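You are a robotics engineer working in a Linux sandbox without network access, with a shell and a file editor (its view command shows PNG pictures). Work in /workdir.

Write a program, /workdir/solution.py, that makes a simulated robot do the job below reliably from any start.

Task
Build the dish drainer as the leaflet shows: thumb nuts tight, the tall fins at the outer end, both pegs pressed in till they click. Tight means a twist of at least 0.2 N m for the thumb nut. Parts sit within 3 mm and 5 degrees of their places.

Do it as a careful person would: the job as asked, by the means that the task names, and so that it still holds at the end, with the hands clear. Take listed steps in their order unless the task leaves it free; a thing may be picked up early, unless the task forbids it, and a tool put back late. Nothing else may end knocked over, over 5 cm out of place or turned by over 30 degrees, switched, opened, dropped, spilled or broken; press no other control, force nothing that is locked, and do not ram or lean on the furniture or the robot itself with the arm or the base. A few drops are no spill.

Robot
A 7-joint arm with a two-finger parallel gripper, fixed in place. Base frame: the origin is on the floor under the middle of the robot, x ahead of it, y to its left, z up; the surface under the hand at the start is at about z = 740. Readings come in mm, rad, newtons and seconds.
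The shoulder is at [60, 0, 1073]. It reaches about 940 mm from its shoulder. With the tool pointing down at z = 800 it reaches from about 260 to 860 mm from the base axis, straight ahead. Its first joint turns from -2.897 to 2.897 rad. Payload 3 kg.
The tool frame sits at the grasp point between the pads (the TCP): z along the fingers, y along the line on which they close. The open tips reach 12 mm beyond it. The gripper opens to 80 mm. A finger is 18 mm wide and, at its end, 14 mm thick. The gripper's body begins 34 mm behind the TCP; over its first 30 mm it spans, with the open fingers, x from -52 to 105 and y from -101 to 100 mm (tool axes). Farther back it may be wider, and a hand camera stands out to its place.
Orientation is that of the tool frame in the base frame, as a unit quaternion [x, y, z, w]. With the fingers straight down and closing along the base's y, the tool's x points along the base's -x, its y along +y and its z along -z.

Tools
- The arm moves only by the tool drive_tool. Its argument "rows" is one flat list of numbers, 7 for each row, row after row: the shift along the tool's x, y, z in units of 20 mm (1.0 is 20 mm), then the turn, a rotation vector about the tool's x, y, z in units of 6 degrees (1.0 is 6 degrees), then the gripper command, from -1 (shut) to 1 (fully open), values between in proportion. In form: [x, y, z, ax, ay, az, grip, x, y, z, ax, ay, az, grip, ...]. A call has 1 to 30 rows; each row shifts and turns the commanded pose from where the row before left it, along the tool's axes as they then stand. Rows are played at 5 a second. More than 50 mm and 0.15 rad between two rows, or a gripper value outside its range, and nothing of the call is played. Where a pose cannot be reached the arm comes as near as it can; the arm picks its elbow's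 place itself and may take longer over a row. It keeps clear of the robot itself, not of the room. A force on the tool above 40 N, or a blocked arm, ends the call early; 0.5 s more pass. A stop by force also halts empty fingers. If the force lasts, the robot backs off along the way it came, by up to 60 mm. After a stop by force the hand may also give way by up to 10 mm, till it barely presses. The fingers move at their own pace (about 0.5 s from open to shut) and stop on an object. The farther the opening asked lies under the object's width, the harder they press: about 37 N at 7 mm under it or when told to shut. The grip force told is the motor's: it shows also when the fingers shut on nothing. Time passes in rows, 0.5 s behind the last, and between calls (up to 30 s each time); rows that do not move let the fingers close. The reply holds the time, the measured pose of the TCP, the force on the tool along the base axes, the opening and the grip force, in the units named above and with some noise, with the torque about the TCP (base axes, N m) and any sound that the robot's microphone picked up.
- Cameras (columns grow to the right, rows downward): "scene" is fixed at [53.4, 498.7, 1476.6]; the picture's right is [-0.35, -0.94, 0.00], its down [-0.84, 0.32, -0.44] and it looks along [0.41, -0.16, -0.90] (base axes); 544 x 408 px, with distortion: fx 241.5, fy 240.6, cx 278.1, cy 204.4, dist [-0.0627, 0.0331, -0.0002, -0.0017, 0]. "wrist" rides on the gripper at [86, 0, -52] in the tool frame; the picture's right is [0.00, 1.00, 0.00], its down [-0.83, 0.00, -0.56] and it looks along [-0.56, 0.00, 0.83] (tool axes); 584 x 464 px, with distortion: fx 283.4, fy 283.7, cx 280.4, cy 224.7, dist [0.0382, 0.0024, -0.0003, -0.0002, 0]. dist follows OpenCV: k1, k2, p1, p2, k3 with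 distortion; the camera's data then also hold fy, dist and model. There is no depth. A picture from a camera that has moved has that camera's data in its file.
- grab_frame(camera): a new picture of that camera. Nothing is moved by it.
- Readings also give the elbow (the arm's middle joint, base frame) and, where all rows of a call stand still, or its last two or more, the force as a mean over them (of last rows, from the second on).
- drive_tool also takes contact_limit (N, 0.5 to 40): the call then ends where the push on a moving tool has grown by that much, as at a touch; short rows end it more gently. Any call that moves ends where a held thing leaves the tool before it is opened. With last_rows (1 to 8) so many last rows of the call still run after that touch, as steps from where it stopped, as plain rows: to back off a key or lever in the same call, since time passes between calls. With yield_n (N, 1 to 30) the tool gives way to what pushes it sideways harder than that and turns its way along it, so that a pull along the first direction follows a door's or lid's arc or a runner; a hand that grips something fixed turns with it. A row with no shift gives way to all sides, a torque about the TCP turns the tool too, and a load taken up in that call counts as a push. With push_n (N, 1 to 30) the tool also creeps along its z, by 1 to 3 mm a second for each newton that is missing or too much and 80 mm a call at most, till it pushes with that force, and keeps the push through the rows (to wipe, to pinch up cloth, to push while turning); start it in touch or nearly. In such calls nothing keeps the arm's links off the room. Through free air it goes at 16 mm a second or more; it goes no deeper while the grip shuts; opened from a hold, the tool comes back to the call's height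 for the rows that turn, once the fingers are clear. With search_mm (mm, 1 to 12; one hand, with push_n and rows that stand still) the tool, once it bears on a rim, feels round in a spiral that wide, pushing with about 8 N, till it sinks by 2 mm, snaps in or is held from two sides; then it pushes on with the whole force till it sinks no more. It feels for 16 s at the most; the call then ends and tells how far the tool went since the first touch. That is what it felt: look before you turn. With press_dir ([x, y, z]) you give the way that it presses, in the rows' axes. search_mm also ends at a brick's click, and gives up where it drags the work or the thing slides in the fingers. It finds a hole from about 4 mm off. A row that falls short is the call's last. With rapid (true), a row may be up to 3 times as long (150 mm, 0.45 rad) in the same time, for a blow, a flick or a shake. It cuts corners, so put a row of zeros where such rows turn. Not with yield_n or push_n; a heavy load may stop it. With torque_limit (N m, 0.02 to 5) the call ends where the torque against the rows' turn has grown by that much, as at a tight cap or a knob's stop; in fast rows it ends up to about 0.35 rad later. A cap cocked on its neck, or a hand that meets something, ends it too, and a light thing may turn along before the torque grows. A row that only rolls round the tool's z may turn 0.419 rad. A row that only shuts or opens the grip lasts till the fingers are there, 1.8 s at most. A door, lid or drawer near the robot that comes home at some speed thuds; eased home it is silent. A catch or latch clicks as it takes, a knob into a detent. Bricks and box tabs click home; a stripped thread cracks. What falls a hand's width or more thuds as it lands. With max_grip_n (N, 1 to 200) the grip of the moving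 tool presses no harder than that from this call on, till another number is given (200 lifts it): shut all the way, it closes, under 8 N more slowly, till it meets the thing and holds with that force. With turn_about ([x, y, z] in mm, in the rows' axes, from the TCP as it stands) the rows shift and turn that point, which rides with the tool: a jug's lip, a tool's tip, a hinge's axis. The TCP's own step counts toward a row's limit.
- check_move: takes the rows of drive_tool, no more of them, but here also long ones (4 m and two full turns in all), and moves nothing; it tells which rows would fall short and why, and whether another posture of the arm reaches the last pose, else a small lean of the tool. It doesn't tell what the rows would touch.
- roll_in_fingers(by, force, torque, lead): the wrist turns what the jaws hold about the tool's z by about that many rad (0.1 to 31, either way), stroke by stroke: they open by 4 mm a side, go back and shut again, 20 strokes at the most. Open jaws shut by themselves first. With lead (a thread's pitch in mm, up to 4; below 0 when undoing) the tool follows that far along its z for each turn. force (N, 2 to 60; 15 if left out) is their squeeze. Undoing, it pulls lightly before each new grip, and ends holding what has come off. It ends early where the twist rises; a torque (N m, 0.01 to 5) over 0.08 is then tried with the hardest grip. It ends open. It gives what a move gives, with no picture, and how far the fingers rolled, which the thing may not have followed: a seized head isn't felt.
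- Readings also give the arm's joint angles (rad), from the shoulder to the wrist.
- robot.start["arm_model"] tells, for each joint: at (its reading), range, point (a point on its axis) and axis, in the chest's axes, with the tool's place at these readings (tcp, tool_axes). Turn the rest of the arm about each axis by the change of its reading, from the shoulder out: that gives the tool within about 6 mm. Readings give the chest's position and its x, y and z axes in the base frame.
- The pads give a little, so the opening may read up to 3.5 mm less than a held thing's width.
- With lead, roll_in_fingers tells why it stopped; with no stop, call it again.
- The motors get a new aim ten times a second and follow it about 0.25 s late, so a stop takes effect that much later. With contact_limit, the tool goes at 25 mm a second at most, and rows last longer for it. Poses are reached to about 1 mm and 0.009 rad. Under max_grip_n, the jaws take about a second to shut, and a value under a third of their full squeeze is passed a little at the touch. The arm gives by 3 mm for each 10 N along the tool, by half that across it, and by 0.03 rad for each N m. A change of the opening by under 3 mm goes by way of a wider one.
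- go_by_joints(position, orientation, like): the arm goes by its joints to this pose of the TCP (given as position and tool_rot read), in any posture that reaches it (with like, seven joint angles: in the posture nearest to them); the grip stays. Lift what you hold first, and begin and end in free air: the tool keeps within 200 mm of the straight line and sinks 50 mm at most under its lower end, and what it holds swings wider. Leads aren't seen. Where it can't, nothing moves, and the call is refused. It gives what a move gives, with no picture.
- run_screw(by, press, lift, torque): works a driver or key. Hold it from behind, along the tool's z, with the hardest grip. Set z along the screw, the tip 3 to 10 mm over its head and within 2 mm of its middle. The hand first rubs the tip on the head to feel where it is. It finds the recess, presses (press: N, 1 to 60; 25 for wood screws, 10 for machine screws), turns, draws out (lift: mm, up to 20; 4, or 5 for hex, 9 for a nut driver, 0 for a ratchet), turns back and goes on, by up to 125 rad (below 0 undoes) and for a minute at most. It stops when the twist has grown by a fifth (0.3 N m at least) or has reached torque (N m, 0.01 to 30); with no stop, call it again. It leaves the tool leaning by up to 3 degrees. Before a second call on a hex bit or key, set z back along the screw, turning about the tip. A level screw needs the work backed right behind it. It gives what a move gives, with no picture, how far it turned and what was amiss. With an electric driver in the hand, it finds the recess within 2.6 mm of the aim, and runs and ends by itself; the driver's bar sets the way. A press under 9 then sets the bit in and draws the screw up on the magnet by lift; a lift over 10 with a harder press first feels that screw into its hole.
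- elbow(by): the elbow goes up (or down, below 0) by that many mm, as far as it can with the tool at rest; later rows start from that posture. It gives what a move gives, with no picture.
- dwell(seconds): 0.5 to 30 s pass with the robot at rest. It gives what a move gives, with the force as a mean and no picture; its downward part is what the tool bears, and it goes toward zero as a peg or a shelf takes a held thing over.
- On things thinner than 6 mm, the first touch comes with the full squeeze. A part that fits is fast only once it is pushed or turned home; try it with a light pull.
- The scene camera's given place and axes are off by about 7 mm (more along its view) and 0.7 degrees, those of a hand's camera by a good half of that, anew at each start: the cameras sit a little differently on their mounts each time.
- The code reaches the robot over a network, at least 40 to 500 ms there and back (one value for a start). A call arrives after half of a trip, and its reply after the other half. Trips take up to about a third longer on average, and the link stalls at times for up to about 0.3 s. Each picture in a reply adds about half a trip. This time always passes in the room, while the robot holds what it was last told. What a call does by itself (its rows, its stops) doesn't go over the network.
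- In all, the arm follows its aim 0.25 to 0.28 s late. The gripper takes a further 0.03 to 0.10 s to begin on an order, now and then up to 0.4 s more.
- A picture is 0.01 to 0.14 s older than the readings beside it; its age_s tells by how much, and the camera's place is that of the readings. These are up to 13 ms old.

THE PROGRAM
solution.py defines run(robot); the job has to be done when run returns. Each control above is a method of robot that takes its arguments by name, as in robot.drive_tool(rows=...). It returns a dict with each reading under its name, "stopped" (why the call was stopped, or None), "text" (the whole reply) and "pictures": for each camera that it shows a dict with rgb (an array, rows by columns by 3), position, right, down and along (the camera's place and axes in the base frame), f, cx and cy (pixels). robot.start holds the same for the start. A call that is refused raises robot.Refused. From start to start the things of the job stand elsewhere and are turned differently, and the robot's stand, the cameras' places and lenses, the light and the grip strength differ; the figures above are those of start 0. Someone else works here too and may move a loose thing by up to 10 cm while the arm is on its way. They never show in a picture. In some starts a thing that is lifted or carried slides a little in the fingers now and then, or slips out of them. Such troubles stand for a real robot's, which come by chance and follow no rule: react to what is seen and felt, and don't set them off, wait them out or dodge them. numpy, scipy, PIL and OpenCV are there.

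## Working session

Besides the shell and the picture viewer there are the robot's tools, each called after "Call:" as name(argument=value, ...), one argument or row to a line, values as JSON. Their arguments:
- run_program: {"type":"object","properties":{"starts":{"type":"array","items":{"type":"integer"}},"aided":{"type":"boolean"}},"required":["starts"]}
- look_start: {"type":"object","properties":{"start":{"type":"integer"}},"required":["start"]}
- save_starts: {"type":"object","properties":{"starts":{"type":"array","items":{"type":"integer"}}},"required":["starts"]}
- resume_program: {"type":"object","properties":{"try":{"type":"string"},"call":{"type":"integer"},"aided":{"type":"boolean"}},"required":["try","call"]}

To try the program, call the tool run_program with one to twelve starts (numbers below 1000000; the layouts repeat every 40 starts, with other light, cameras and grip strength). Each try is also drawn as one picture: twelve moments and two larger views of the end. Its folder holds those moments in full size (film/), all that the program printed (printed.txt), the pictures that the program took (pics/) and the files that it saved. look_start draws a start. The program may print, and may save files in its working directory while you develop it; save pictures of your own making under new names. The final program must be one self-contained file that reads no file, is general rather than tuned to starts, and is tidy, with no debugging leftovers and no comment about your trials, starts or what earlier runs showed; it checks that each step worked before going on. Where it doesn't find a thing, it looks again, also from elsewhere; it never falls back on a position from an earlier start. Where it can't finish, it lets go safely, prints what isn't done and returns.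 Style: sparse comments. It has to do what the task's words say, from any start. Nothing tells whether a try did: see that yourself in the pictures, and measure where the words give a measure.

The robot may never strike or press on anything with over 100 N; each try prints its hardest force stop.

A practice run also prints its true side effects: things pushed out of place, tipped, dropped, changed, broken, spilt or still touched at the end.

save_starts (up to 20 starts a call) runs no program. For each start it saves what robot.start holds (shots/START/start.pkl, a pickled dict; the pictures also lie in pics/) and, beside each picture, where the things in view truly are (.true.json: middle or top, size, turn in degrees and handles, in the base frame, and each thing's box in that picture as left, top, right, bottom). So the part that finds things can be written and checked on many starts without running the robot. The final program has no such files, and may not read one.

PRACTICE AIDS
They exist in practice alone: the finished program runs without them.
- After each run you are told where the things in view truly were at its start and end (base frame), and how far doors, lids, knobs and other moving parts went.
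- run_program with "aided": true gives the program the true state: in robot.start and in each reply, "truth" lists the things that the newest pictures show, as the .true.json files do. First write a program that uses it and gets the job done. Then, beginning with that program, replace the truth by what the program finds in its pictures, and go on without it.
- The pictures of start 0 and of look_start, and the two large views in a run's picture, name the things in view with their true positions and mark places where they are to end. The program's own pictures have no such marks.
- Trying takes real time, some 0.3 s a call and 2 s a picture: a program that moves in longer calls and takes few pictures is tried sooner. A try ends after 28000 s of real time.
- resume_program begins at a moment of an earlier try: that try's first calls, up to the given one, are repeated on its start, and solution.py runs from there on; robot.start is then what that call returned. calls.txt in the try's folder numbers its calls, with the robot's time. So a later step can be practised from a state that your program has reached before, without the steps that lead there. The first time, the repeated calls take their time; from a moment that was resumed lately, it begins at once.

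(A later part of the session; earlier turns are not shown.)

```bash
cd /workdir; python3 tmp/sm.py 028 | grep -v "TEST forget (\|WARN there" | cut -c1-150 | head -230
```

```text
== 028_start109 2094 END
   rail  052  152 down [ 0.1 0.1 -0.2] [-0.7 -0.8 9.2] 
   rail  079  194 fallen rail [494 432 768] up [0 0 10] 0.85 0.82
   nut  109  264 fallen nut [359 453 793] up [0 0 10] 0.89 0.73
   nut  343  630 WARN TEST forget tight
   nut  355  662 fallen nut [427 510 787] up [0 0 10] 0.90 0.71
   nut  359  680 SETBACK the nut could not be picked up
   nut  378  709 fallen nut [427 509 787] up [0 0 10] 0.89 0.71
   tall fi 680 1205 fallen tall fin [432 431 807] up [ 0 0 10] 0.94 0.77
   short f 710 1278 down [ 0.3 -0.2 6.5] [0.6 0.5 0.8] in row 5: the force on the tool 
   holder  804 1426 fallen holder [612 271 798] up [ 0 0 10] 0.75 0.84
   divider 835 1493 fallen divider [612 271 812] up [0 0 10] 0.79 0.72
   peg  846 1519 WARN TEST no press
   peg  883 1599 fallen peg [406 459 816] up [-9.6 0 -2.8] 0.22 0.09
   peg  907 1668 fallen peg [342 606 755] up [-10 0 0.7] 0.29 0.17
   peg  931 1733 fallen peg [525 251 815] up [0 0 10] 0.95 0.91
   peg  931 1733 WARN nudge peg [0 0 0] True
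   peg  942 1763 SETBACK the peg could not be picked up
   peg  958 1789 fallen peg [662 57 809] up [0 0 10] 0.74 0.72
   peg  045 1989 fallen peg [334 618 757] up [-10 0 -0] 0.26 0.14
   peg  069 2055 fallen peg [573 194 808] up [0 0 10] 0.93 0.81
   peg  069 2055 WARN nudge peg [0 0 0] True
   peg  088 2094 sits short fin [ 1.7 0.9 0.1 0 -2.6 -0.1] 0.84
== 028_start114 1855 END
   rail  068  173 fallen rail [493 502 768] up [0 1.1 9.9] 0.85 0.84
   rail  072  200 SETBACK the rail could not be picked up
   rail  085  212 slab [ 0.5 1.9 -0.5] 0.90 345
   rail  091  237 fallen rail [495 502 768] up [ 0 0 10] 0.81 0.74
   nut  121  306 fallen nut [357 515 794] up [0 0 10] 0.90 0.74
   nut  340  654 WARN TEST forget tight
   nut  352  687 fallen nut [423 577 788] up [0 0 10] 0.91 0.73
   nut  356  709 SETBACK the nut could not be picked up
   nut  375  740 fallen nut [423 577 788] up [-1.5 0 9.9] 0.88 0.70
   tall fi 645 1186 in hand 0.63 0.92 0.87 0.48 0.80 [-0.9 0.1 3.4 0.1 0.7 0 ]
   tall fi 664 1223 fallen tall fin [433 499 807] up [ 0 0 10] 0.94 0.77
   short f 693 1278 in hand 0.66 0.76 0.81 0.47 0.76 [0 0 5.4 0.1 -0.1 0 ]
   short f 723 1333 SLIP [283.3 567.9 837.7]
   short f 739 1360 fallen short fin [283 568 780] up [ 0 0 10] 0.89 0.75
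   holder  759 1397 seen 0.72 [ 3.4 -1 0.1 0 0 -3 ]
   holder  787 1462 fallen holder [624 354 799] up [0 0 10] 0.93 1.08
   divider 824 1546 fallen divider [623 351 813] up [ 0 0 10] 0.74 0.48
   peg  835 1574 WARN TEST no press
   peg  866 1637 fallen peg [539 327 814] up [0 0 10] 0.96 0.95
   peg  866 1637 WARN nudge peg [0 0 0] True
   peg  877 1667 SETBACK the peg could not be picked up
   peg  893 1693 fallen peg [646 67 809] up [-0.4 0 10 ] 0.84 0.78
   peg  903 1710 in hand 0.22 0.17 0.10 0.41 0.35 [ 0.1 0.1 0.1 -0.1 -18.7 0 ]
   peg  903 1738 SETBACK the peg did not click
   peg  903 1738 to stand [666 17 746] up [0 0 1] tool [21 -7 18]
   peg  926 1742 in hand 0.19 0.26 0.21 0.83 0.48 [-0.1 0.1 -0.2 -0.1 28.1 0 ]
   peg  971 1817 fallen peg [591 273 809] up [0 0 10] 0.92 0.83
   peg  971 1817 WARN nudge peg [0 0 0] True
== 028_start115 1553 END
   rail  031  96 down [ 0.2 0.5 31.9] [ 0.8 -0.4 0.1] in row 4: the force on the tool 
   rail  088  176 fallen rail [637 208 768] up [ 0 0 10] 0.91 0.87
   nut  125  248 fallen nut [550 315 794] up [0 0 10] 0.90 0.72
   nut  351  589 WARN TEST forget tight
   nut  364  620 fallen nut [640 310 788] up [0 0 10] 0.87 0.68
   nut  368  639 SETBACK the nut could not be picked up
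   nut  387  667 fallen nut [641 310 787] up [0 0 10] 0.89 0.70
   tall fi 676 1110 fallen tall fin [592 248 806] up [ 0 0 10] 0.91 0.73
   holder  781 1294 fallen holder [620 9 798] up [ 0 0 10] 0.88 0.94
   divider 812 1356 fallen divider [622 9 812] up [0 -0.4 10 ] 0.82 0.70
   peg  823 1383 WARN TEST no press
   peg  842 1411 fallen peg [543 52 814] up [0 0 10] 0.94 0.90
   peg  842 1411 WARN nudge peg [0 0 0] True
   peg  899 1516 fallen peg [539 -24 808] up [0 0 10] 0.90 0.84
   peg  899 1516 WARN nudge peg [0 0 0] True
== 028_start116 2153 END
   rail  069  171 fallen rail [525 368 768] up [ 0 0 10] 0.86 0.82
   nut  100  245 fallen nut [387 375 794] up [0 0 10] 0.93 0.77
   nut  294  581 WARN TEST forget tight
   nut  306  612 fallen nut [448 439 787] up [0 0 10] 0.91 0.71
   nut  310  633 SETBACK the nut could not be picked up
   nut  329  664 fallen nut [448 439 788] up [0 0 10] 0.91 0.72
   tall fi 622 1172 fallen tall fin [463 362 807] up [0 0 10] 0.91 0.70
   holder  702 1310 seen 0.81 [ 0.7 3.2 -0.4 0 0 0.1]
   holder  742 1407 fallen holder [660 231 794] up [ 1.2 -0.2 9.9] 0.72 0.73
   holder  746 1420 seen 0.47 [-0.2 -1.1 0 -0.1 0 1.1]
   holder  752 1429 in hand 0.26 0.21 0.19 0.17 0.26 [ 0.1 0 0.1 0 -0.5 0 ]
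   divider 770 1474 down [ 0.7 0.3 63.1] [-0.7 -0.2 0.5] in row 5: the force on the tool 
   divider 909 1646 fallen divider [661 223 813] up [ 0 -0.4 10 ] 0.79 0.64
   peg  938 1709 WARN TEST no press
   peg  958 1740 fallen peg [578 196 815] up [0 0 10] 0.94 0.87
   peg  958 1740 WARN nudge peg [0 0 0] True
   peg  969 1771 SETBACK the peg could not be picked up
   peg  997 1826 fallen peg [610 16 809] up [0 0 10] 0.87 0.86
   peg  029 1874 slab [ 0.3 -0.1 0 ] 0.57 220
   peg  035 1885 WARN slab relocated [545 284.6 765.3] 0.90
   peg  065 1966 fallen peg [820 347 943] up [-6.7 0 7.4] 0.01 0.01
   peg  119 2115 fallen peg [634 143 809] up [-0.5 0 10 ] 0.69 0.58
   peg  119 2115 WARN nudge peg [0 0 0] True
== 028_start117 1756 END
   rail  051  136 in hand 0.23 0.18 0.79 0.26 0.68 [ 0.1 0 12.2 0 0.4 -0.1]
   rail  072  194 fallen rail [514 424 768] up [0 0 10] 0.83 0.80
   nut  083  244 down [0.5 0.7 5.4] [-0.2 -0.6 -0.1] in row 7: the force on the tool 
   nut  115  285 fallen nut [377 423 792] up [0 0 10] 0.84 0.69
   nut  359  704 WARN TEST forget tight
   nut  371  739 fallen nut [434 490 787] up [0 0 10] 0.88 0.69
   nut  375  761 SETBACK the nut could not be picked up
   nut  394  794 fallen nut [432 489 787] up [0 0 10] 0.88 0.71
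   tall fi 692 1331 fallen tall fin [450 412 806] up [0 0 10] 0.93 0.73
   short f 757 1455 in hand 0.66 0.93 0.90 0.83 0.81 [ 0.9 0.1 4.4 0 -0.6 0 ]
   holder  767 1473 GONE holder [861.6 173.1 781 ]
   holder  786 1527 fallen holder [870 169 781] up [ 0 0 10] 0.82 0.98
   holder  790 1540 seen 0.53 [-0.3 0.3 0.1 0 0 0 ]
   holder  790 1548 SETBACK the holder could not be picked up
   holder  812 1602 fallen holder [872 169 781] up [ 0 0 10] 0.82 0.99
   holder  816 1626 SETBACK the holder could not be picked up
   holder  838 1682 fallen holder [872 168 781] up [ 0 0 10] 0.81 0.97
   holder  842 1703 SETBACK the holder could not be picked up
   holder  864 1756 fallen holder [874 169 781] up [ 0 0 10] 0.82 0.98
== 028_start118 1758 END
   rail  068  171 fallen rail [479 557 769] up [0 0 10] 0.82 0.74
   nut  098  238 fallen nut [341 552 795] up [0 0 10] 0.89 0.73
   nut  293  590 WARN TEST forget tight
   nut  305  623 fallen nut [399 625 789] up [0 0 10] 0.88 0.70
   nut  309  644 SETBACK the nut could not be picked up
   nut  328  675 fallen nut [400 625 788] up [0 0 10] 0.86 0.68
   tall fi 626 1202 fallen tall fin [420 551 808] up [0 0 10] 0.91 0.75
   holder  736 1405 fallen holder [626 426 799] up [ 0 0 10] 0.94 1.07
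   divider 747 1444 down [-0.1 1.2 77.9] [-0.5 0.2 -0.4] in row 5: the force on the tool 
   divider 833 1571 fallen divider [624 426 813] up [ 0 -0.4 10 ] 0.71 0.49
   peg  844 1597 WARN TEST no press
   peg  863 1628 fallen peg [543 390 816] up [0 0 10] 0.93 0.91
   peg  863 1628 WARN nudge peg [0 0 0] True
   peg  870 1650 travel None [ -2.7 0 -11.8]
   peg  870 1652 SETBACK the arm was stopped on its way
   peg  913 1717 fallen peg [603 342 809] up [-0.4 0 10 ] 0.74 0.63
   peg  913 1717 WARN nudge peg [0 0 0] True
== 028_start119 1581 END
   rail  072  168 fallen rail [683 173 768] up [0 0 10] 0.87 0.83
   nut  102  235 fallen nut [591 276 794] up [0 0 10] 0.89 0.73
   nut  291  547 WARN TEST forget tight
   nut  304  581 fallen nut [680 277 788] up [0 0 10] 0.87 0.70
   nut  308  601 SETBACK the nut could not be picked up
   nut  327  632 fallen nut [680 277 788] up [0 0 10] 0.87 0.70
   tall fi 617 1114 fallen tall fin [636 212 807] up [0 0 10] 0.91 0.73
   holder  694 1244 seen 0.80 [-3.9 0.7 0 0 0 -0.1]
   holder  721 1302 fallen holder [676 -25 798] up [0 0 10] 0.86 0.95
   divider 752 1366 fallen divider [674 -24 812] up [ 0 0 10] 0.87 0.76
   peg  763 1392 WARN TEST no press
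   peg  782 1422 fallen peg [597 15 814] up [-0.6 0 10 ] 0.73 0.71
   peg  782 1422 WARN nudge peg [0 0 0] True
   peg  793 1453 SETBACK the peg could not be picked up
   peg  809 1478 fallen peg [ 565 -248 809] up [0 0 10] 0.96 0.93
   peg  848 1543 fallen peg [596 -60 807] up [0 0 10] 0.97 0.89
   peg  848 1543 WARN nudge peg [0 0 0] True
== 028_start120 1970 END
   rail  068  160 fallen rail [445 378 768] up [ 0 0 10] 0.84 0.83
   nut  098  228 fallen nut [583 387 793] up [0 0 10] 0.90 0.74
   nut  507  724 WARN TEST forget tight
   nut  519  750 fallen nut [528 314 787] up [0 0 10] 0.88 0.71
   nut  523  772 SETBACK the nut could not be picked up
   nut  542  798 fallen nut [528 314 787] up [0 0 10] 0.85 0.68
   tall fi 832 1272 fallen tall fin [505 388 806] up [0 0 10] 0.96 0.81
   tall fi 843 1295 in hand 0.76 0.95 0.74 0.86 0.83 [-0.4 0 2.8 0 3 0 ]
   short f 883 1376 down [-0.3 0.1 -1.9] [-1.1 -0.9 1.2] 
   holder  949 1475 fallen holder [293 500 798] up [ 0 0 10] 0.83 0.92
   divider 998 1586 fallen divider [293 501 812] up [ 0 -0.3 10 ] 0.80 0.64
   peg  009 1614 WARN TEST no press
   peg  028 1642 fallen peg [373 541 814] up [0 0 10] 0.93 0.81
   peg  028 1642 WARN nudge peg [0 0 0] True
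   peg  039 1672 SETBACK the peg could not be picked up
   peg  055 1696 fallen peg [618 123 809] up [0 0 10] 0.93 0.87
   peg  113 1810 fallen peg [132 275 775] up [-10 0 -0.9] 0.25 0.13
   peg  161 1934 fallen peg [313 587 808] up [-0.3 0 10 ] 0.89 0.79
   peg  161 1934 WARN nudge peg [0 0 0] True
== 028_start121 2089 END
   rail  044  108 GONE rail [480.9 84.9 751.5]
   rail  057  140 fallen rail [575 59 751] up [ 0 0 10] 0.96 1.01
   rail  087  219 fallen rail [522 441 768] up [0 1.3 9.9] 0.85 0.84
   rail  097  241 in hand 0.18 0.17 0.53 0.24 0.50 [-3.2 0 13.4 0 -0.3 0.2]
   nut  134  314 fallen nut [385 437 793] up [0 0 10] 0.91 0.75
   nut  438  718 WARN TEST forget tight
   nut  451  750 fallen nut [440 505 788] up [0 0 10] 0.93 0.76
   nut  455  768 SETBACK the nut could not be picked up
   nut  474  798 fallen nut [440 505 787] up [0 0 10] 0.95 0.78
   nut  508  860 GONE divider [725.5 97 809.4]
   nut  508  860 GONE peg [755.8 38.5 808.5]
   nut  508  860 GONE peg [792.9 2.8 808.5]
   nut  508  860 GONE stand [755.4 45.5 758.4]
   nut  515  870 found stand [755.7 45.5 758.2] 0.62
   tall fi 773 1283 fallen tall fin [461 430 806] up [0 0 10] 0.94 0.73
   short f 802 1333 in hand 0.62 0.59 0.90 0.48 0.77 [-0.1 -0.1 7.3 0 -0.3 0 ]
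   short f 814 1359 SLIP [302.1 584.8 946.3]
   short f 832 1382 fallen short fin [266 598 769] up [-10 0 -0] 0.88 0.74
   short f 836 1404 to holder [782 216 822] up [0 0 1] tool [111 -73 -28]
   short f 860 1456 down [0.3 0 7.2] [0.6 1.3 0.1] in row 5: the force on the tool 
   short f 886 1476 SLIP [365.8 533.3 838.2]
   short f 902 1503 fallen short fin [365 534 779] up [ 0 0 10] 0.93 0.83
   holder  960 1605 fallen holder [670 311 798] up [ 0.1 -0.3 10 ] 0.80 0.89
   divider 003 1698 fallen divider [681 316 800] up [ 2.8 -6.4 7.2] 0.19 0.10
   divider 051 1837 fallen divider [669 308 812] up [ 0 -0.5 10 ] 0.75 0.50
   peg  062 1860 WARN TEST no press
   peg  081 1889 fallen peg [590 272 814] up [0 0 10] 0.95 0.92
   peg  081 1889 WARN nudge peg [0 0 0] True
   peg  092 1919 SETBACK the peg could not be picked up
   peg  126 1992 fallen peg [792 3 809] up [0 0 10] 0.94 0.76
   peg  166 2053 fallen peg [648 228 809] up [-0.5 0 10 ] 0.73 0.66
   peg  166 2053 WARN nudge peg [0 0 0] True
== 028_start122 1563 END
   rail  025  72 GONE rail [110.4 390.9 751.2]
   rail  038  106 fallen rail [ 48 462 751] up [0 0 10] 0.98 1.08
   rail  085  203 fallen rail [378 455 769] up [0 0 10] 0.89 0.86
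   nut  115  265 fallen nut [241 463 793] up [0 0 10] 0.89 0.75
   nut  344  598 WARN TEST forget tight
   nut  356  628 fallen nut [303 526 788] up [0 0 10] 0.92 0.77
   nut  360  646 SETBACK the nut could not be picked up
   nut  379  675 fallen nut [302 526 787] up [0 0 10] 0.89 0.74
   tall fi 654 1088 in hand 0.49 0.93 0.86 0.40 0.77 [-0.6 0 5.6 0 0.7 -0.1]
   tall fi 673 1122 fallen tall fin [316 449 807] up [0 0 10] 0.92 0.77
   tall fi 684 1142 in hand 0.35 0.28 0.75 0.41 0.57 [0 -0.1 14.1 0.1 0 -0.2]
   holder  777 1298 fallen holder [511 309 798] up [ 0 0 10] 0.93 1.02
   divider 808 1358 fallen divider [511 307 812] up [ 0.1 -0.4 10 ] 0.79 0.71
   peg  819 1384 WARN TEST no press
   peg  838 1413 fallen peg [428 280 815] up [0 0 10] 0.93 0.88
   peg  838 1413 WARN nudge peg [0 0 0] True
   peg  895 1517 fallen peg [482 227 809] up [0 0 10] 0.87 0.84
   peg  895 1517 WARN nudge peg [0 0 0] True
   peg  914 1552 sits short fin [ 2.6 0.4 0.4 0 -3.8 -0.1] 0.90
== 028_start123 1629 END
   rail  069  169 fallen rail [581 67 768] up [0 0 10] 0.88 0.84
   nut  100  237 fallen nut [486 166 793] up [0 0 10] 0.93 0.77
   nut  329  579 WARN TEST forget tight
   nut  341  612 fallen nut [575 170 788] up [0 0 10] 0.92 0.73
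   nut  345  630 SETBACK the nut could not be picked up
   nut  364  659 fallen nut [575 170 787] up [0 0 10] 0.90 0.69
   nut  405  727 WARN STOP drive_tool {'contact_limit': 5} stopped in row 9: the force on the tool passed its limit at 40 N (the readings are 
   tall fi 658 1127 fallen tall fin [533 104 807] up [0 0 10] 0.92 0.75
```

```bash
cd /workdir; echo == 84; cut -c1-150 runs/028_start84/log.txt | grep -v "\[p0" | head -50; echo == 119; grep -A22 "nudge peg" runs/028_start119/log.txt | head -30 | cut -c1-150; echo == 123;  python3 tmp/sm.py 028_start123 | tail -32 | cut -c1-150; grep -B12 -A12 "passed its limit" runs/028_start123/log.txt | cut -c1-250
```

```text
== 84
  37 mount [ 6.1 -2.6  1.   0.1  0.  -0.3] table 740.09 10
  37   rack [210.1 753.5 752.1] ['s', 't', 's', 's', 's', 't']
  37   found stand [535.1 141.6 758.1] 0.59
  37   slot divider [500.1 185.1 809.1] [-0.  0. 10.] 0.78
  37   slot peg [534.9 142.  808.3] [-0. -0. 10.] 0.73
  37   slot peg [569.9  98.1 808.3] [-0.  0. 10.] 0.94
  37   slot divider [569.8  97.5 809.1] [ 0. -0. 10.] 0.00
  37   slot peg [534.9 142.  808.3] [ 0.  0. 10.] 0.74
  37   slot peg [493.5 178.7 808.2] [ 0. -0. 10.] 0.17
  37   found holder [802.2 225.  781.1] 0.76
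  37   found rail [322.8 181.6 751.1] 0.93
  37   found rail [157.2 396.3 751.3] 0.91
  37   found nut [444.2  24.3 748. ] 0.94
  37   found nut [586.9 -55.6 748.1] 0.89
  37   found nut [  8.7 521.2 748. ] 0.87
  37   found nut [ 98.6 598.  748. ] 0.89
 225 END
== 119
1422   WARN nudge peg [0. 0. 0.] True
1436   touch [ 0.4  0.1 -0.2] [ 0.2 -1.   0.1]
1438   HEARD snap
1438   dragged [ 2.3  0.5 -6.5] [-0.6 -0.7 21. ] None
1440   [p0789]
1440   slab [ 0.1  0.  -0. ] 0.71 187
1440   sits peg [ 0.   0.8  0.2 -0.1  0.1 -0. ] 0.97
1440 pick peg [ 564.9 -247.9  808.6] w 16.8 at [  0.   0. 112.] tool [13.  0. -0.] cost 0
1443   [p0791]
1443   seen 0.97 [-0.1  0.6 -0.   0.  -0.  -0. ]
1446   [p0793]
1446   seen 0.95 [ 0.1 -0.1 -0.  -0.  -0.   0. ]
1449   width 32.4 [-0.1  0.1 -0.1] [ 0.3  0.3  5.1 -0.1  0.2  0.3] None
1453   SETBACK the peg could not be picked up
1456   [p0799]
1459   [p0801]
1462   [p0803]
1462   slab [0.1 0.1 0. ] 0.84 173
1462   fallen peg [ 565. -248.  809.] up [-0.  0. 10.] 0.99 0.86
1472   [p0805]
1475   [p0807]
1478   [p0809]
1478   fallen peg [ 565. -248.  809.] up [-0.  0. 10.] 0.96 0.93
--
1543   WARN nudge peg [0. 0. 0.] True
1557   touch [-0.2 -0.5  1.2] [-0.6  0.3  0.3]
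1559   dragged [1.1 0.4 0.8] [-1.3 -0.3 21.8] None
1561   [p0855]
1561   slab [-0.2  0.1  0. ] 0.78 179
1561   sits peg [-0.5  1.   0.3 -0.  -0.1  0. ] 0.95
== 123
   holder  731 1260 travel None [-24.7 42.8 65.4]
   holder  731 1261 SETBACK the arm was stopped on its way
   holder  731 1262 travel None [24 35.5 81.4]
   holder  731 1264 SETBACK the arm was stopped on its way
   holder  731 1264 travel None [23.5 35.7 96.3]
   holder  731 1265 SETBACK the arm was stopped on its way
   holder  731 1267 travel None [ -0.6 41.3 105.8]
   holder  731 1268 SETBACK the arm was stopped on its way
   holder  731 1269 travel None [ -0.1 43 115.4]
   holder  731 1270 SETBACK the arm was stopped on its way
   holder  731 1272 travel None [ 1.3 0.5 -17.7]
   holder  731 1274 SETBACK the arm was stopped on its way
   holder  759 1307 down [ 0.8 0.6 -0.3] [0.7 0.2 0.8] in row 8: the force on the tool 
   holder  759 1311 WARN TEST forget ('holder', 0)
   holder  788 1346 fallen holder [ 583 -134 796] up [-0.3 0 10 ] 0.77 0.85
   holder  788 1346 WARN there holder
   divider 799 1385 WARN TEST forget ('divider', 0)
   divider 819 1411 fallen divider [ 584 -132 812] up [ 0 -0.6 10 ] 0.84 0.71
   divider 819 1411 WARN there divider
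   peg  830 1435 WARN TEST no press
   peg  830 1440 WARN TEST forget ('peg', 0)
   peg  849 1465 fallen peg [502 -94 814] up [-0.5 0 10 ] 0.71 0.67
   peg  849 1465 WARN there peg
   peg  849 1465 WARN nudge peg [0 0 0] True
   peg  860 1495 SETBACK the peg could not be picked up
   peg  868 1504 travel None [-2.1 15.5 -1.1]
   peg  874 1519 travel None [-9 11.7 7.1]
   peg  880 1527 fallen peg [ 492 -365 809] up [0 0 10] 0.81 0.54
   peg  890 1564 WARN TEST forget ('peg', 1)
   peg  918 1591 fallen peg [ 503 -171 809] up [0 0 10] 0.96 0.80
   peg  918 1591 WARN there peg
   peg  918 1591 WARN nudge peg [0 0 0] True
 702   slab [ 0.2  0.1 -0. ] 1.00 55
 702   sits nut [-0.1  0.2 -0.1  0.  -0.   0. ] 0.96
 702 pick nut [336.8 352.5 748.2] w 24.5 at [ 0.  0. 15.] tool [23. -0. -0.] cost 0
 705   [p0397]
 705   seen 0.94 [-0.1 -0.   0.  -0.   0.  -0. ]
 710   [p0399]
 710   seen 0.86 [ 0.1 -0.1  0.   0.  -0.  -0. ]
 714   width 24.8 [ 0.4  0.3 -0.7] [ 0.3  0.4 -0.6  0.2 -0.  -0.2] None
 717   to slab [495. -42. 785.] up [0. 0. 1.] tool [23.  0. -0.]
 721   [p0405]
 721   in hand 0.88 0.77 0.78 0.82 0.65 [-0.1 -0.  -0.   0.   0.1  0. ]
 721   slab [0.5 0.1 0. ] 0.99 240
 727   WARN STOP drive_tool {'contact_limit': 5} stopped in row 9: the force on the tool passed its limit at 40 N (the readings are from after the stop); the commanded pose is now the measured one [-0.2, 1.1, -0.3]
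 727   down [-0.4 -0.4  0.8] [-0.2  1.1 -0.3] in row 9: the force on the tool 
 739   sweep -50.0 130.0 [ 0.4  0.5 -0.4] None
 743   stroke 0.1 180 24.9 [-2.3 -4.   2.6] -0.05 
 752   stroke 0.1 181 25.0 [-0.9 -1.   3.7] -0.02 
 760   stroke 0.1 180 24.9 [-0.2 -1.  -0.4] -0.02 
 768   stroke 0.1 180 25.2 [-5.2 -1.2  4. ] -0.02 
 777   stroke 0.1 180 25.2 [-2.1 -1.9 -0.1] 0.01 
 785   stroke 0.1 180 25.2 [0.9 0.  1. ] -0.03 
 793   stroke 0.1 180 25.2 [0.  1.  4.5] -0.03 
 802   stroke 0.1 180 25.2 [ 0.3 -1.5  1. ] -0.01 
 811   stroke 0.1 180 24.8 [-0.2 -0.8 -0.3] -0.03 
 819   stroke 0.1 180 25.1 [-1.  -0.8 -1.2] -0.04 
```

```bash
cd /workdir; echo == 117; sed -n '/GONE holder/,$p' runs/028_start117/log.txt | grep -v "\[p0" | cut -c1-170; grep -B4 "GONE holder" runs/028_start117/log.txt | cut -c1-150; echo == 114; sed -n '/^1693/,/^1790/p' runs/028_start114/log.txt | cut -c1-150 | head -60
```

```text
== 117
1473   GONE holder [861.6 173.1 781. ]
1474   SETBACK something has been moved
1484   slab [ 0.1 -0.2 -0.1] 1.00 100
1507   slab [-0.2 -0.1 -0.1] 0.92 274
1507   fallen holder [871. 169. 781.] up [ 0. -0. 10.] 0.89 1.07
1527   fallen holder [870. 169. 781.] up [ 0. -0. 10.] 0.82 0.98
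1527 pick holder [870.2 169.4 780.9] w 3 at [48.  0. 74.] tool [-52. -10. -26.] cost 10
1537   seen 0.68 [ 0.5  0.2  0.1 -0.   0.  -0. ]
1540   seen 0.53 [-0.3  0.3  0.1 -0.   0.   0. ]
1544   width 27.1 [-0.4  0.   1.7] [ 0.6 -0.1 -5.2  0.3 -0.   0.2] stopped in row 10: the force on the tool changed by as much as was asked; the commanded pose now lies o
1548   SETBACK the holder could not be picked up
1557   slab [ 0.2 -0.1 -0. ] 1.00 92
1579   slab [0.  0.2 0. ] 0.96 274
1579   fallen holder [873. 169. 781.] up [ 0. -0. 10.] 0.88 1.06
1602   fallen holder [872. 169. 781.] up [ 0. -0. 10.] 0.82 0.99
1602 pick holder [872.1 168.9 780.9] w 3 at [48.  0. 74.] tool [128. -10. -26.] cost 10
1615   seen 0.83 [-1.5 -0.3  0.1  0.   0.  -0.3]
1618   seen 0.81 [ 0.4  0.1  0.1  0.  -0.  -0.1]
1622   width 26.8 [0.5 0.2 2.1] [ 0.9  0.2 -4.  -0.5 -0.1 -0.2] stopped in row 11: the force on the tool changed by as much as was asked; the commanded pose now lies on t
1626   SETBACK the holder could not be picked up
1638   slab [-0. -0. -0.] 1.00 88
1661   slab [-0.1  0.1 -0. ] 0.90 274
1661   fallen holder [873. 168. 781.] up [ 0. -0. 10.] 0.88 1.05
1682   fallen holder [872. 168. 781.] up [ 0. -0. 10.] 0.81 0.97
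1682 pick holder [872.5 168.1 780.9] w 3 at [48.  8. 74.] tool [-52. -11. -26.] cost 10
1692   seen 0.69 [ 0.3  0.6  0.2 -0.   0.  -0.2]
1695   seen 0.66 [ 0.1 -0.1  0.1 -0.   0.   0.1]
1699   width 26.9 [ 0.3  0.9 -0.3] [ 1.  -0.1 -4.9  0.2  0.   0.2] stopped in row 11: the force on the tool changed by as much as was asked; the commanded pose now lies o
1703   SETBACK the holder could not be picked up
1712   slab [-0.1  0.   0. ] 1.00 88
1736   slab [ 0.1 -0.1 -0. ] 0.93 274
1736   fallen holder [874. 169. 781.] up [ 0. -0. 10.] 0.90 1.07
1756   fallen holder [874. 169. 781.] up [ 0. -0. 10.] 0.82 0.98
1756 END
1468   slab [-0.2  0.  -0. ] 0.98 192
1468   sits short fin [-1.7  0.3  0.6  0.   0.5 -0.1] 0.84
1468 pick holder [861.6 173.1 781. ] w 3 at [48.  8. 74.] tool [-50.   0. -19.] cost 9
1473   [p0767]
1473   GONE holder [861.6 173.1 781. ]
== 114
1693   [p0893]
1693   fallen peg [646.  67. 809.] up [-0.4  0.  10. ] 0.84 0.78
1693 pick peg [646.2  66.8 809.4] w 16.8 at [  0.   0. 112.] tool [21. -2. -1.] cost 0
1698   [p0895]
1698   seen 0.64 [ 0.3  0.   0.  -0.  -0.   0. ]
1700   [p0897]
1700   seen 0.58 [ 0.1  0.1 -0.   0.  -0.  -0. ]
1704   width 16.3 [-0.7  0.2  1.2] [-0.3 -0.  -0.   0.1  0.2 -0.1] None
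1707   lifted True 16.1 [-0.3  0.4  0.7]
1707   to slab [591. 273. 751.] up [0. 0. 1.] tool [16. -0.  0.]
1710   [p0903]
1710   in hand 0.22 0.17 0.10 0.41 0.35 [  0.1   0.1   0.1  -0.1 -18.7  -0. ]
1710   slab [ 0.1 -0.2 -0. ] 0.96 158
1718   down [0.4 0.5 1.7] [ 0.  -0.3  0.5] in row 10: the force on the tool
1719   press 3.2 
1720   press 4.5 
1721   press 6.7 
1722   press 7.3 
1724   press 10.1 
1725   press 11.2 
1726   press 0.5 
1727   press -0.4 
1728   press 0.2 
1729   press -0.6 
1730   press 2.8 
1731   press 4.4 
1732   press 5.2 
1733   press 7.5 
1734   press 8.5 
1736   press -0.3 
1738   SETBACK the peg did not click
1738   to stand [666.  17. 746.] up [0. 0. 1.] tool [21. -7. 18.]
1742   [p0926]
1742   in hand 0.19 0.26 0.21 0.83 0.48 [-0.1  0.1 -0.2 -0.1 28.1 -0. ]
1742   stand [ 1.3  0.1 -0. ] 0.82 159
1751   down [ 0.3 -0.6  0.2] [ 0.1 -0.2 -0.1] in row 10: the force on the tool
1755 pick peg [666.8  15.5 808.5] w 16.8 at [  0.   0. 112.] tool [21.  0. -0.] cost 0
1757   [p0935]
1757   seen 0.92 [ 0.6  0.7 -0.   0.   0.   0. ]
1759   [p0937]
1759   seen 0.98 [-0.1  0.   0.   0.   0.   0. ]
1764   width 16.1 [-0.2 -0.4 -0.2] [-0.3 -0.  -0.3 -0.1 -0.1 -0. ] None
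1767   lifted True 16.1 [ 0.6 -0.4 -0.8]
1767   to slab [590. 272. 751.] up [0. 0. 1.] tool [16.  0. -0.]
1770   [p0943]
1770   in hand 0.97 0.92 0.87 0.89 0.77 [-0.   0.1 -0.   0.1 -0.1  0. ]
1770   slab [ 0. -0.  0.] 0.90 161
1776   down [ 0.1 -0.2  1.3] [ 0.3 -0.3 -3.1] in row 11: the force on the tool
1778   press -0.6 
1779   press 3.4 
1780   press 3.9 
1781   press 6.0 
1782   press 8.7 
1783   press 9.6 
1784   press 9.9 
1785   press 12.8 
1786   HEARD snap
1786   press 10.7 snap
1791   WARN TEST forget ('peg', 1)
1794   [p0961]
```

```bash
cd /workdir; ls; wc -l src/*.py; cat build.py; cat tmp/ed.py; cat src/a_head.py src/b_shapes.py
```

```text
build.py
pics
runs
shots
solution.py
src
start0
tmp
   108 src/a_head.py
   268 src/b_shapes.py
    92 src/c_view.py
   217 src/d_scene.py
   228 src/e_find.py
   151 src/e_later.py
   134 src/f_arm.py
   347 src/g_plan.py
   638 src/h_job.py
    16 src/x_common.py
    32 src/y_dev.py
  2231 total
import sys,glob,re
# build.py -> final; build.py dev [tail.py] -> with logging
src=''.join(open(f).read() for f in sorted(glob.glob('/workdir/src/[a-w]_*.py')))
if len(sys.argv)>1:
    src+=open('/workdir/src/x_common.py').read()+open('/workdir/src/y_dev.py').read()
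    if len(sys.argv)>2: src+=open(sys.argv[2]).read()
else: src=''.join(l for l in src.splitlines(True) if '#dbg' not in l)
open('/workdir/solution.py','w').write(src.rstrip()+'\n')
compile(src,'solution.py','exec')
def sub(p,a,b,c=1):
    p='/workdir/src/'+p+('' if p.endswith('.py') else '.py'); s=open(p).read(); assert a in s,(p,a); open(p,'w').write(s.replace(a,b) if c==0 else s.replace(a,b,c))
def cut(p,a,b,new):
    p='/workdir/src/'+p+('' if p.endswith('.py') else '.py'); s=open(p).read(); i=s.index(a); j=s.index(b,i) if b else len(s); open(p,'w').write(s[:i]+new+s[j:])
"""Builds the dish drainer.

Every part has a small 3D model. The models are fitted to the edges in wrist pictures, and they
tell the planner where the hand has room. Lengths are in mm, angles in degrees, poses are 4x4.
"""
import collections
import contextlib
import functools
import itertools

import cv2
import numpy as np
from numpy.linalg import inv, norm
from scipy.spatial import cKDTree
from scipy.spatial.transform import Rotation

UP = np.array([0.0, 0.0, 1.0])
SHOULDER = np.array([60.0, 0.0, 1073.0])
TABLE = 740.0
SLAB_THICKNESS = 17.0
RAIL_HEIGHT = 22.0
RAIL_MIDDLE = -72.0
RAIL_SIDES = (-45.0, 45.0)
HOLES = (-104.0, 104.0)
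NOTCHES = [27.0 * (i - 2.5) for i in range(6)]
STUDS = [(RAIL_MIDDLE + x, y) for x in HOLES for y in RAIL_SIDES]
STUD_HEIGHT = 33.0
SOCKETS = [(85.0, -42.0), (160.0, -42.0)]
FRAME = (124.8, 38.2)
RACK_SLOTS = [34.0 * (i - 2.5) for i in range(6)]
STAND_SLOTS = (('divider', -56.0, 18.0), ('peg', 0.0, 6.0), ('peg', 56.0, 6.0))
FIN_HEIGHTS = {'tall fin': 95.0, 'short fin': 62.0}
STOCK = {'rack': 1, 'stand': 1, 'rail': 2, 'nut': 4, 'tall fin': 3, 'short fin': 3, 'holder': 1,
         'divider': 1, 'peg': 2}


class Failed(Exception):
    """The job cannot go on."""


class NoWay(Failed):
    """No grip leads from where a part lies to where it should go."""


class Setback(Exception):
    """A step went wrong and may be tried again."""


def frame(x=0.0, y=0.0, z=0.0, yaw=0.0, pitch=0.0, roll=0.0):
    turn = Rotation.from_euler('xyz', [roll, pitch, yaw], degrees=True)
    return rigid(turn.as_matrix(), (x, y, z))


def rigid(axes, origin):
    pose = np.eye(4)
    pose[:3, :3], pose[:3, 3] = axes, origin
    return pose


def twist(six):
    return rigid(Rotation.from_rotvec(six[3:], degrees=True).as_matrix(), six[:3])


def untwist(pose):
    return np.r_[pose[:3, 3], Rotation.from_matrix(pose[:3, :3]).as_rotvec(degrees=True)]


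def carry(pose, points):
    return np.asarray(points, float) @ pose[:3, :3].T + pose[:3, 3]


def shifted(pose, by):
    return rigid(pose[:3, :3], pose[:3, 3] + by)


def unit(vector):
    return vector / (norm(vector) + 1e-9)


def cross(a, b):
    return np.array([a[1] * b[2] - a[2] * b[1], a[2] * b[0] - a[0] * b[2], a[0] * b[1] - a[1] * b[0]])


def heading(vector):
    return np.degrees(np.arctan2(vector[1], vector[0]))


def angle(a, b):
    return np.degrees(np.arctan2(norm(cross(a, b)), a @ b))


def spaced(low, high, step):
    return np.linspace(low, high, max(1, int(np.ceil(abs(high - low) / step))) + 1)


def ring(x, y, radius, count):
    turn = np.arange(count) * 2 * np.pi / count
    return np.c_[x + radius * np.cos(turn), y + radius * np.sin(turn)]


def oblong(x0, x1, y0, y1):
    return np.array([(x0, y0), (x1, y0), (x1, y1), (x0, y1)], float)


HAND_DOWN = frame(pitch=180)
CAMERA_MOUNT = rigid(frame(pitch=-34.2, yaw=0)[:3, :3] @ frame(yaw=90)[:3, :3], (86.4, 0.0, -52.0))


class Shape:
    """Edges to look for, convex solids that hide things, and coloured points on the surface."""

    def __init__(self, colour, step=4.0):
        self.colour, self.step = colour, step
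        self.points, self.tangents, self.skin = (np.zeros((0, 3)) for _ in range(3))
        self.paint = np.zeros(0, object)
        self.curves, self.solids = [], []

    def line(self, a, b, step=None):
        a, b = np.array(a, float), np.array(b, float)
        length = norm(b - a)
        count, spare = max(1, round(length / (step or self.step))), min(1.0, length / 3)
        along = spare + (length - 2 * spare) * (np.arange(count) + 0.5) / count
        self.points = np.vstack([self.points, a + np.outer(along / length, b - a)])
        self.tangents = np.vstack([self.tangents, np.tile((b - a) / length, (count, 1))])

    def loop(self, corners, z):
        for a, b in zip(corners, np.roll(corners, 1, 0)):
            self.line((*a, z), (*b, z))

    def circle(self, x, y, z, radius, count):
        self.loop(ring(x, y, radius / np.cos(np.pi / count), count), z)

    def prism(self, corners, z0, z1, colour=None, pose=np.eye(4), step=5.0):
        sides = np.roll(corners, -1, 0) - corners
        normals = np.c_[sides[:, 1], -sides[:, 0]] / norm(sides, axis=1)[:, None]
        limits = (normals * corners).sum(1)
        planes = np.r_[np.c_[normals, 0 * limits, -limits], [[0, 0, 1, -z1], [0, 0, -1, z0]]]
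        self.solids.append(planes @ inv(pose))
        rim = np.vstack([a + np.outer(spaced(0, norm(d), step)[:-1] / norm(d), d)
                         for a, d in zip(corners, sides)])
        spans = [spaced(low, high, step) for low, high in zip(corners.min(0), corners.max(0))]
        grid = np.array(list(itertools.product(*spans)))
        grid = grid[(grid @ normals.T - limits).max(1) < -1]
        layers = [(rim, z) for z in spaced(z0, z1, step)] + [(grid, z0), (grid, z1)]
        skin = np.vstack([np.c_[flat, np.full(len(flat), z)] for flat, z in layers])
        self.skin = np.vstack([self.skin, carry(pose, skin)])
        self.paint = np.r_[self.paint, [colour or self.colour] * len(skin)]
        self.low, self.high = self.skin.min(0), self.skin.max(0)
        self.middle, self.inner = (self.low + self.high) / 2, self.skin.clip(self.low + 2, self.high - 2)

    def block(self, x0, x1, y0, y1, z0, z1, colour=None):
        self.prism(oblong(x0, x1, y0, y1), z0, z1, colour)
        self.loop(oblong(x0, x1, y0, y1), z1)

    def rod(self, x, y, radius, z0, z1, colour=None, bare=(0.0, 0.0)):
        self.prism(ring(x, y, radius - 0.1, 10), z0, z1, colour)
        self.curves.append((ring(x, y, radius, 60), spaced(z0 + bare[0], z1 - bare[1], self.step), frame()))

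    def edges(self, eye):
        """Edge points and their directions, with the outlines of curved faces as seen from the eye."""
        points, tangents = [self.points], [self.tangents]
        for profile, heights, pose in self.curves:
            rays = (profile - (eye @ pose[:3, :3])[:2]) @ (1, 1j)
            bearing = np.angle(rays / (rays.mean() + 1e-9))
            for end in (bearing.argmin(), bearing.argmax()) if np.ptp(bearing) < 2.8 else ():
                points.append(carry(pose, np.c_[np.tile(profile[end], (len(heights), 1)), heights]))
                tangents.append(np.tile(pose[:3, 2], (len(heights), 1)))
        return np.vstack(points), np.vstack(tangents)

    def hides(self, points, eye, grow):
        rays, middle = eye - points, self.middle
        along = np.clip(((middle - points) * rays).sum(1) / (rays * rays).sum(1), 0, 1)
        miss = norm(points + along[:, None] * rays - middle, axis=1)
        near = np.flatnonzero(miss < norm(self.high - middle) + 3)
        hidden = np.zeros(len(points), bool)
        for planes in self.solids if len(near) else []:
            rate = rays[near] @ planes[:, :3].T
            rate[rate == 0] = 1e-9
            cut = (grow - planes[:, 3] - points[near] @ planes[:, :3].T) / rate
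            enter = np.where(rate < 0, cut, 0).max(1)
            hidden[near] |= np.maximum(enter, 0) < np.minimum(np.where(rate > 0, cut, 1).min(1), 1)
        return hidden


def slab_shape():
    shape = Shape('pale', 5.0)
    shape.block(-195, 195, -80, 80, -SLAB_THICKNESS, 0)
    for x, y in STUDS:
        shape.rod(x, y, 3.0, 0, STUD_HEIGHT, 'any', bare=(6, 4))
    for x, y in SOCKETS:
        shape.circle(x, y, 0, 8.2, 16)
    x, y = FRAME
    for a, b in ((51, 30), (55.8, 34.8)):
        shape.loop(oblong(x - a, x + a, y - b, y + b), 9)
    for side in (-1, 1):
        shape.prism(oblong(-2.4, 2.4, -34.8, 34.8) + (x + 53.4 * side, y), 0, 9, 'grey')
        shape.prism(oblong(-51, 51, -2.4, 2.4) + (x, y + 32.4 * side), 0, 9, 'grey')
    return shape


def rail_shape():
    shape = Shape('wood')
    floor = 12.2
    cuts = [-115.5] + [x + side for x in NOTCHES for side in (-5.5, 5.5)] + [115.5]
    shape.prism(oblong(-115.5, 115.5, -10, 10), 0, floor)
    shape.loop(oblong(-115.5, 115.5, -10, 10), 0)
    for x0, x1 in zip(cuts[::2], cuts[1::2]):
        shape.block(x0, x1, -10, 10, floor, RAIL_HEIGHT)
    for y in (-10, 10):
        for x0, x1 in zip(cuts[1::2], cuts[2::2]):
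            shape.line((x0, y, floor), (x1, y, floor))
        for x in cuts:
            shape.line((x, y, floor * (abs(x) < 100)), (x, y, RAIL_HEIGHT))
    for x, z in itertools.product(HOLES, (0, RAIL_HEIGHT)):
        shape.circle(x, 0, z, 3.2, 10)
    return shape


def nut_shape():
    shape = Shape('teal')
    for z, radius, count in ((15.8, 12.2, 24), (15.8, 3.1, 10), (5, 12.2, 24), (0, 7.9, 16), (0, 3.1, 10)):
        shape.circle(0, 0, z, radius, count)
    shape.rod(0, 0, 12.3, 5, 15.8, bare=(2, 2))
    shape.rod(0, 0, 7.9, 0, 5, bare=(1, 1))
    return shape


def fin_shape(height):
    shape = Shape('wood')
    arch = ring(0, 0, 1, 192)[:97] * (66, 30) + (0, height - 30)
    foot = [(-66, 0)] + [(y + dy, z) for y in RAIL_SIDES for dy, z in
                         ((-10.8, 0), (-10.8, 10.6), (10.8, 10.6), (10.8, 0))] + [(66, 0)]
    outline = np.vstack([arch[::4], foot])
    for x in (-5, 5):
        for a, b in zip(outline, np.roll(outline, 1, 0)):
            shape.line((x, *a), (x, *b))
    for y in (-66, 66):
        shape.line((-5, y, 0), (5, y, 0), step=1.2)
    upright = frame(yaw=90, roll=90)
    shape.curves.append((np.vstack([arch, (-66, 0), (66, 0)]), np.linspace(-4, 4, 7), upright))
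    shape.prism(np.vstack([arch[::8], (-66, 10.6), (66, 10.6)]), -5, 5, pose=upright)
    for y0, y1 in ((-66, -55.8), (-34.2, 34.2), (55.8, 66)):
        shape.prism(oblong(-5, 5, y0, y1), 0, 10.6)
    return shape


def holder_shape():
    shape = Shape('grey')
    for side in (-1, 1):
        for inset, z in ((0, 82), (3, 82), (0, 0)):
            shape.line((-43, side * (29 - inset), z), (43, side * (29 - inset), z))
            shape.line((side * (50 - inset), -22, z), (side * (50 - inset), 22, z))
        shape.prism(oblong(-47, 47, -1.5, 1.5) + (0, side * 27.5), 0, 82)
        shape.prism(oblong(-1.5, 1.5, -26, 26) + (side * 48.5, 0), 0, 82)
    shape.prism(oblong(-47, 47, -26, 26), 0, 3, step=8.0)
    corners = np.vstack([ring(x, y, 7, 32) for x, y in oblong(-43, 43, -22, 22)])
    shape.curves.append((corners, spaced(4, 78, 5), frame()))
    return shape


def divider_shape():
    shape = Shape('teal')
    corners = oblong(-2.5, 2.5, -25, 25)
    shape.prism(corners, 0, 102)
    for z in (0, 102):
        for side in (-1, 1):
            shape.line((2.5 * side, -25, z), (2.5 * side, 25, z))
            shape.line((-2.5, 25 * side, z), (2.5, 25 * side, z), step=1.0)
    for corner in corners:
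        shape.line((*corner, 0), (*corner, 102))
    return shape


def peg_shape():
    shape = Shape('wood')
    shape.rod(0, 0, 4.2, 0, 12, 'any', bare=(2, 2))
    shape.rod(0, 0, 7.5, 12, 104.4, bare=(4, 4))
    shape.rod(0, 0, 8.47, 104.4, 119, 'teal', bare=(2, 3))
    shape.prism(ring(0, 0, 3.5, 10), 119, 124.2, 'teal')
    for z, radius in ((0, 4.2), (12, 7.5), (104.4, 8.47)):
        shape.circle(0, 0, z, radius, 16)
    return shape


def rack_shape():
    shape = Shape('wood', 5.0)
    shape.block(-110, 110, -68, 68, 0, 8)
    for x in np.arange(-3, 4) * 34.0:
        shape.prism(oblong(max(x - 11, -110), min(x + 11, 110), -20, 20), 8, 24)
    return shape


def stand_shape():
    shape = Shape('wood', 5.0)
    shape.block(-85, 85, -32, 32, 0, 18)
    for x in (-63, -49):
        shape.block(x - 3.5, x + 3.5, -25, 25, 18, 36)
    for _, x, _ in STAND_SLOTS[1:]:
        shape.circle(x, 0, 18, 5.6, 16)
    return shape


LEAFLET = frame(z=4, pitch=30)


def leaflet_shape():
    shape = Shape('pale', 8.0)
    corners = carry(LEAFLET, [(0, -211, 0), (0, 211, 0), (0, 211, 302), (0, -211, 302)])
    for a, b in zip(corners, np.roll(corners, 1, 0)):
        shape.line(a, b)
    shape.prism(oblong(0, 4, -211, 211), 0, 302, pose=LEAFLET, step=9.0)
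    return shape


SHAPES = {'slab': slab_shape(), 'rail': rail_shape(), 'nut': nut_shape(),
          'holder': holder_shape(), 'divider': divider_shape(), 'peg': peg_shape(),
          'rack': rack_shape(), 'stand': stand_shape(), 'leaflet': leaflet_shape(),
          **{kind: fin_shape(height) for kind, height in FIN_HEIGHTS.items()}}


ROUND = ('nut', 'peg')
# These stand loosely in a slot or a hole, and may lean there.
SLOTTED = (*FIN_HEIGHTS, 'divider', 'peg')
# Pitch and roll of the ways in which each part can lie.
RESTS = {kind: [(0, 0), (90, 0), (-90, 0)] for kind in STOCK}
RESTS['nut'] += [(180, 0)]
RESTS['rail'] = RESTS['holder'] = RESTS['nut'] + [(0, 90), (0, -90)]
# How far above its seat a part first meets the drainer.
ENGAGE = {'rail': 33, 'nut': 11, 'tall fin': 21, 'short fin': 21, 'holder': 9, 'divider': 79, 'peg': 11.4}


def resting(kind, pitch=0.0, roll=0.0, lift=0.0):
    pose = frame(pitch=pitch, roll=roll)
    skin = carry(pose, SHAPES[kind].skin)
    return shifted(pose, (*-(skin.min(0) + skin.max(0))[:2] / 2, lift - skin[:, 2].min()))


@functools.lru_cache(None)
def twins(kind):
    """The turns that leave a part looking the same."""
    turns = [frame(yaw=yaw) for yaw in range(0, 360, 15 if kind in ROUND else 180)]
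    return turns + [turn @ frame(z=102, roll=180) for turn in turns if kind == 'divider']


FLARE = 0.48


def finger_shape(width):
    """Both fingers in the tool frame: straight tips, flaring out further back."""
    shape = Shape('any')
    for yaw in (0, 180):
        pose = frame(yaw=yaw) @ frame(y=width / 2, yaw=90, roll=90)
        shape.prism(oblong(0, 15, -7, 12), -10, 10, pose=pose, step=30)
        shape.prism(np.array([(8, -50), (35, -50), (15, -7), (3, -7)]), -11, 11, pose=pose, step=30)
    return shape


BODY_BOXES = np.array([[(-24, -101, -50), (24, 101, -34)], [(-32, -102, -105), (32, 102, -50)],
                       [(70, -22, -85), (113, 22, -44)], [(30, -22, -115), (95, 22, -70)],
                       [(-56, -22, -105), (-30, 22, -49)], [(-56, -56, -260), (56, 56, -100)]])


class Part:
    def __init__(self, kind, pose):
        self.kind, self.shape, self.pose = kind, SHAPES[kind], pose
        self.seat, self.stray = None, False

    @property
    def middle(self):
        return carry(self.pose, self.shape.middle)

    @property
    def skin(self):
        return carry(self.pose, self.shape.skin)
```

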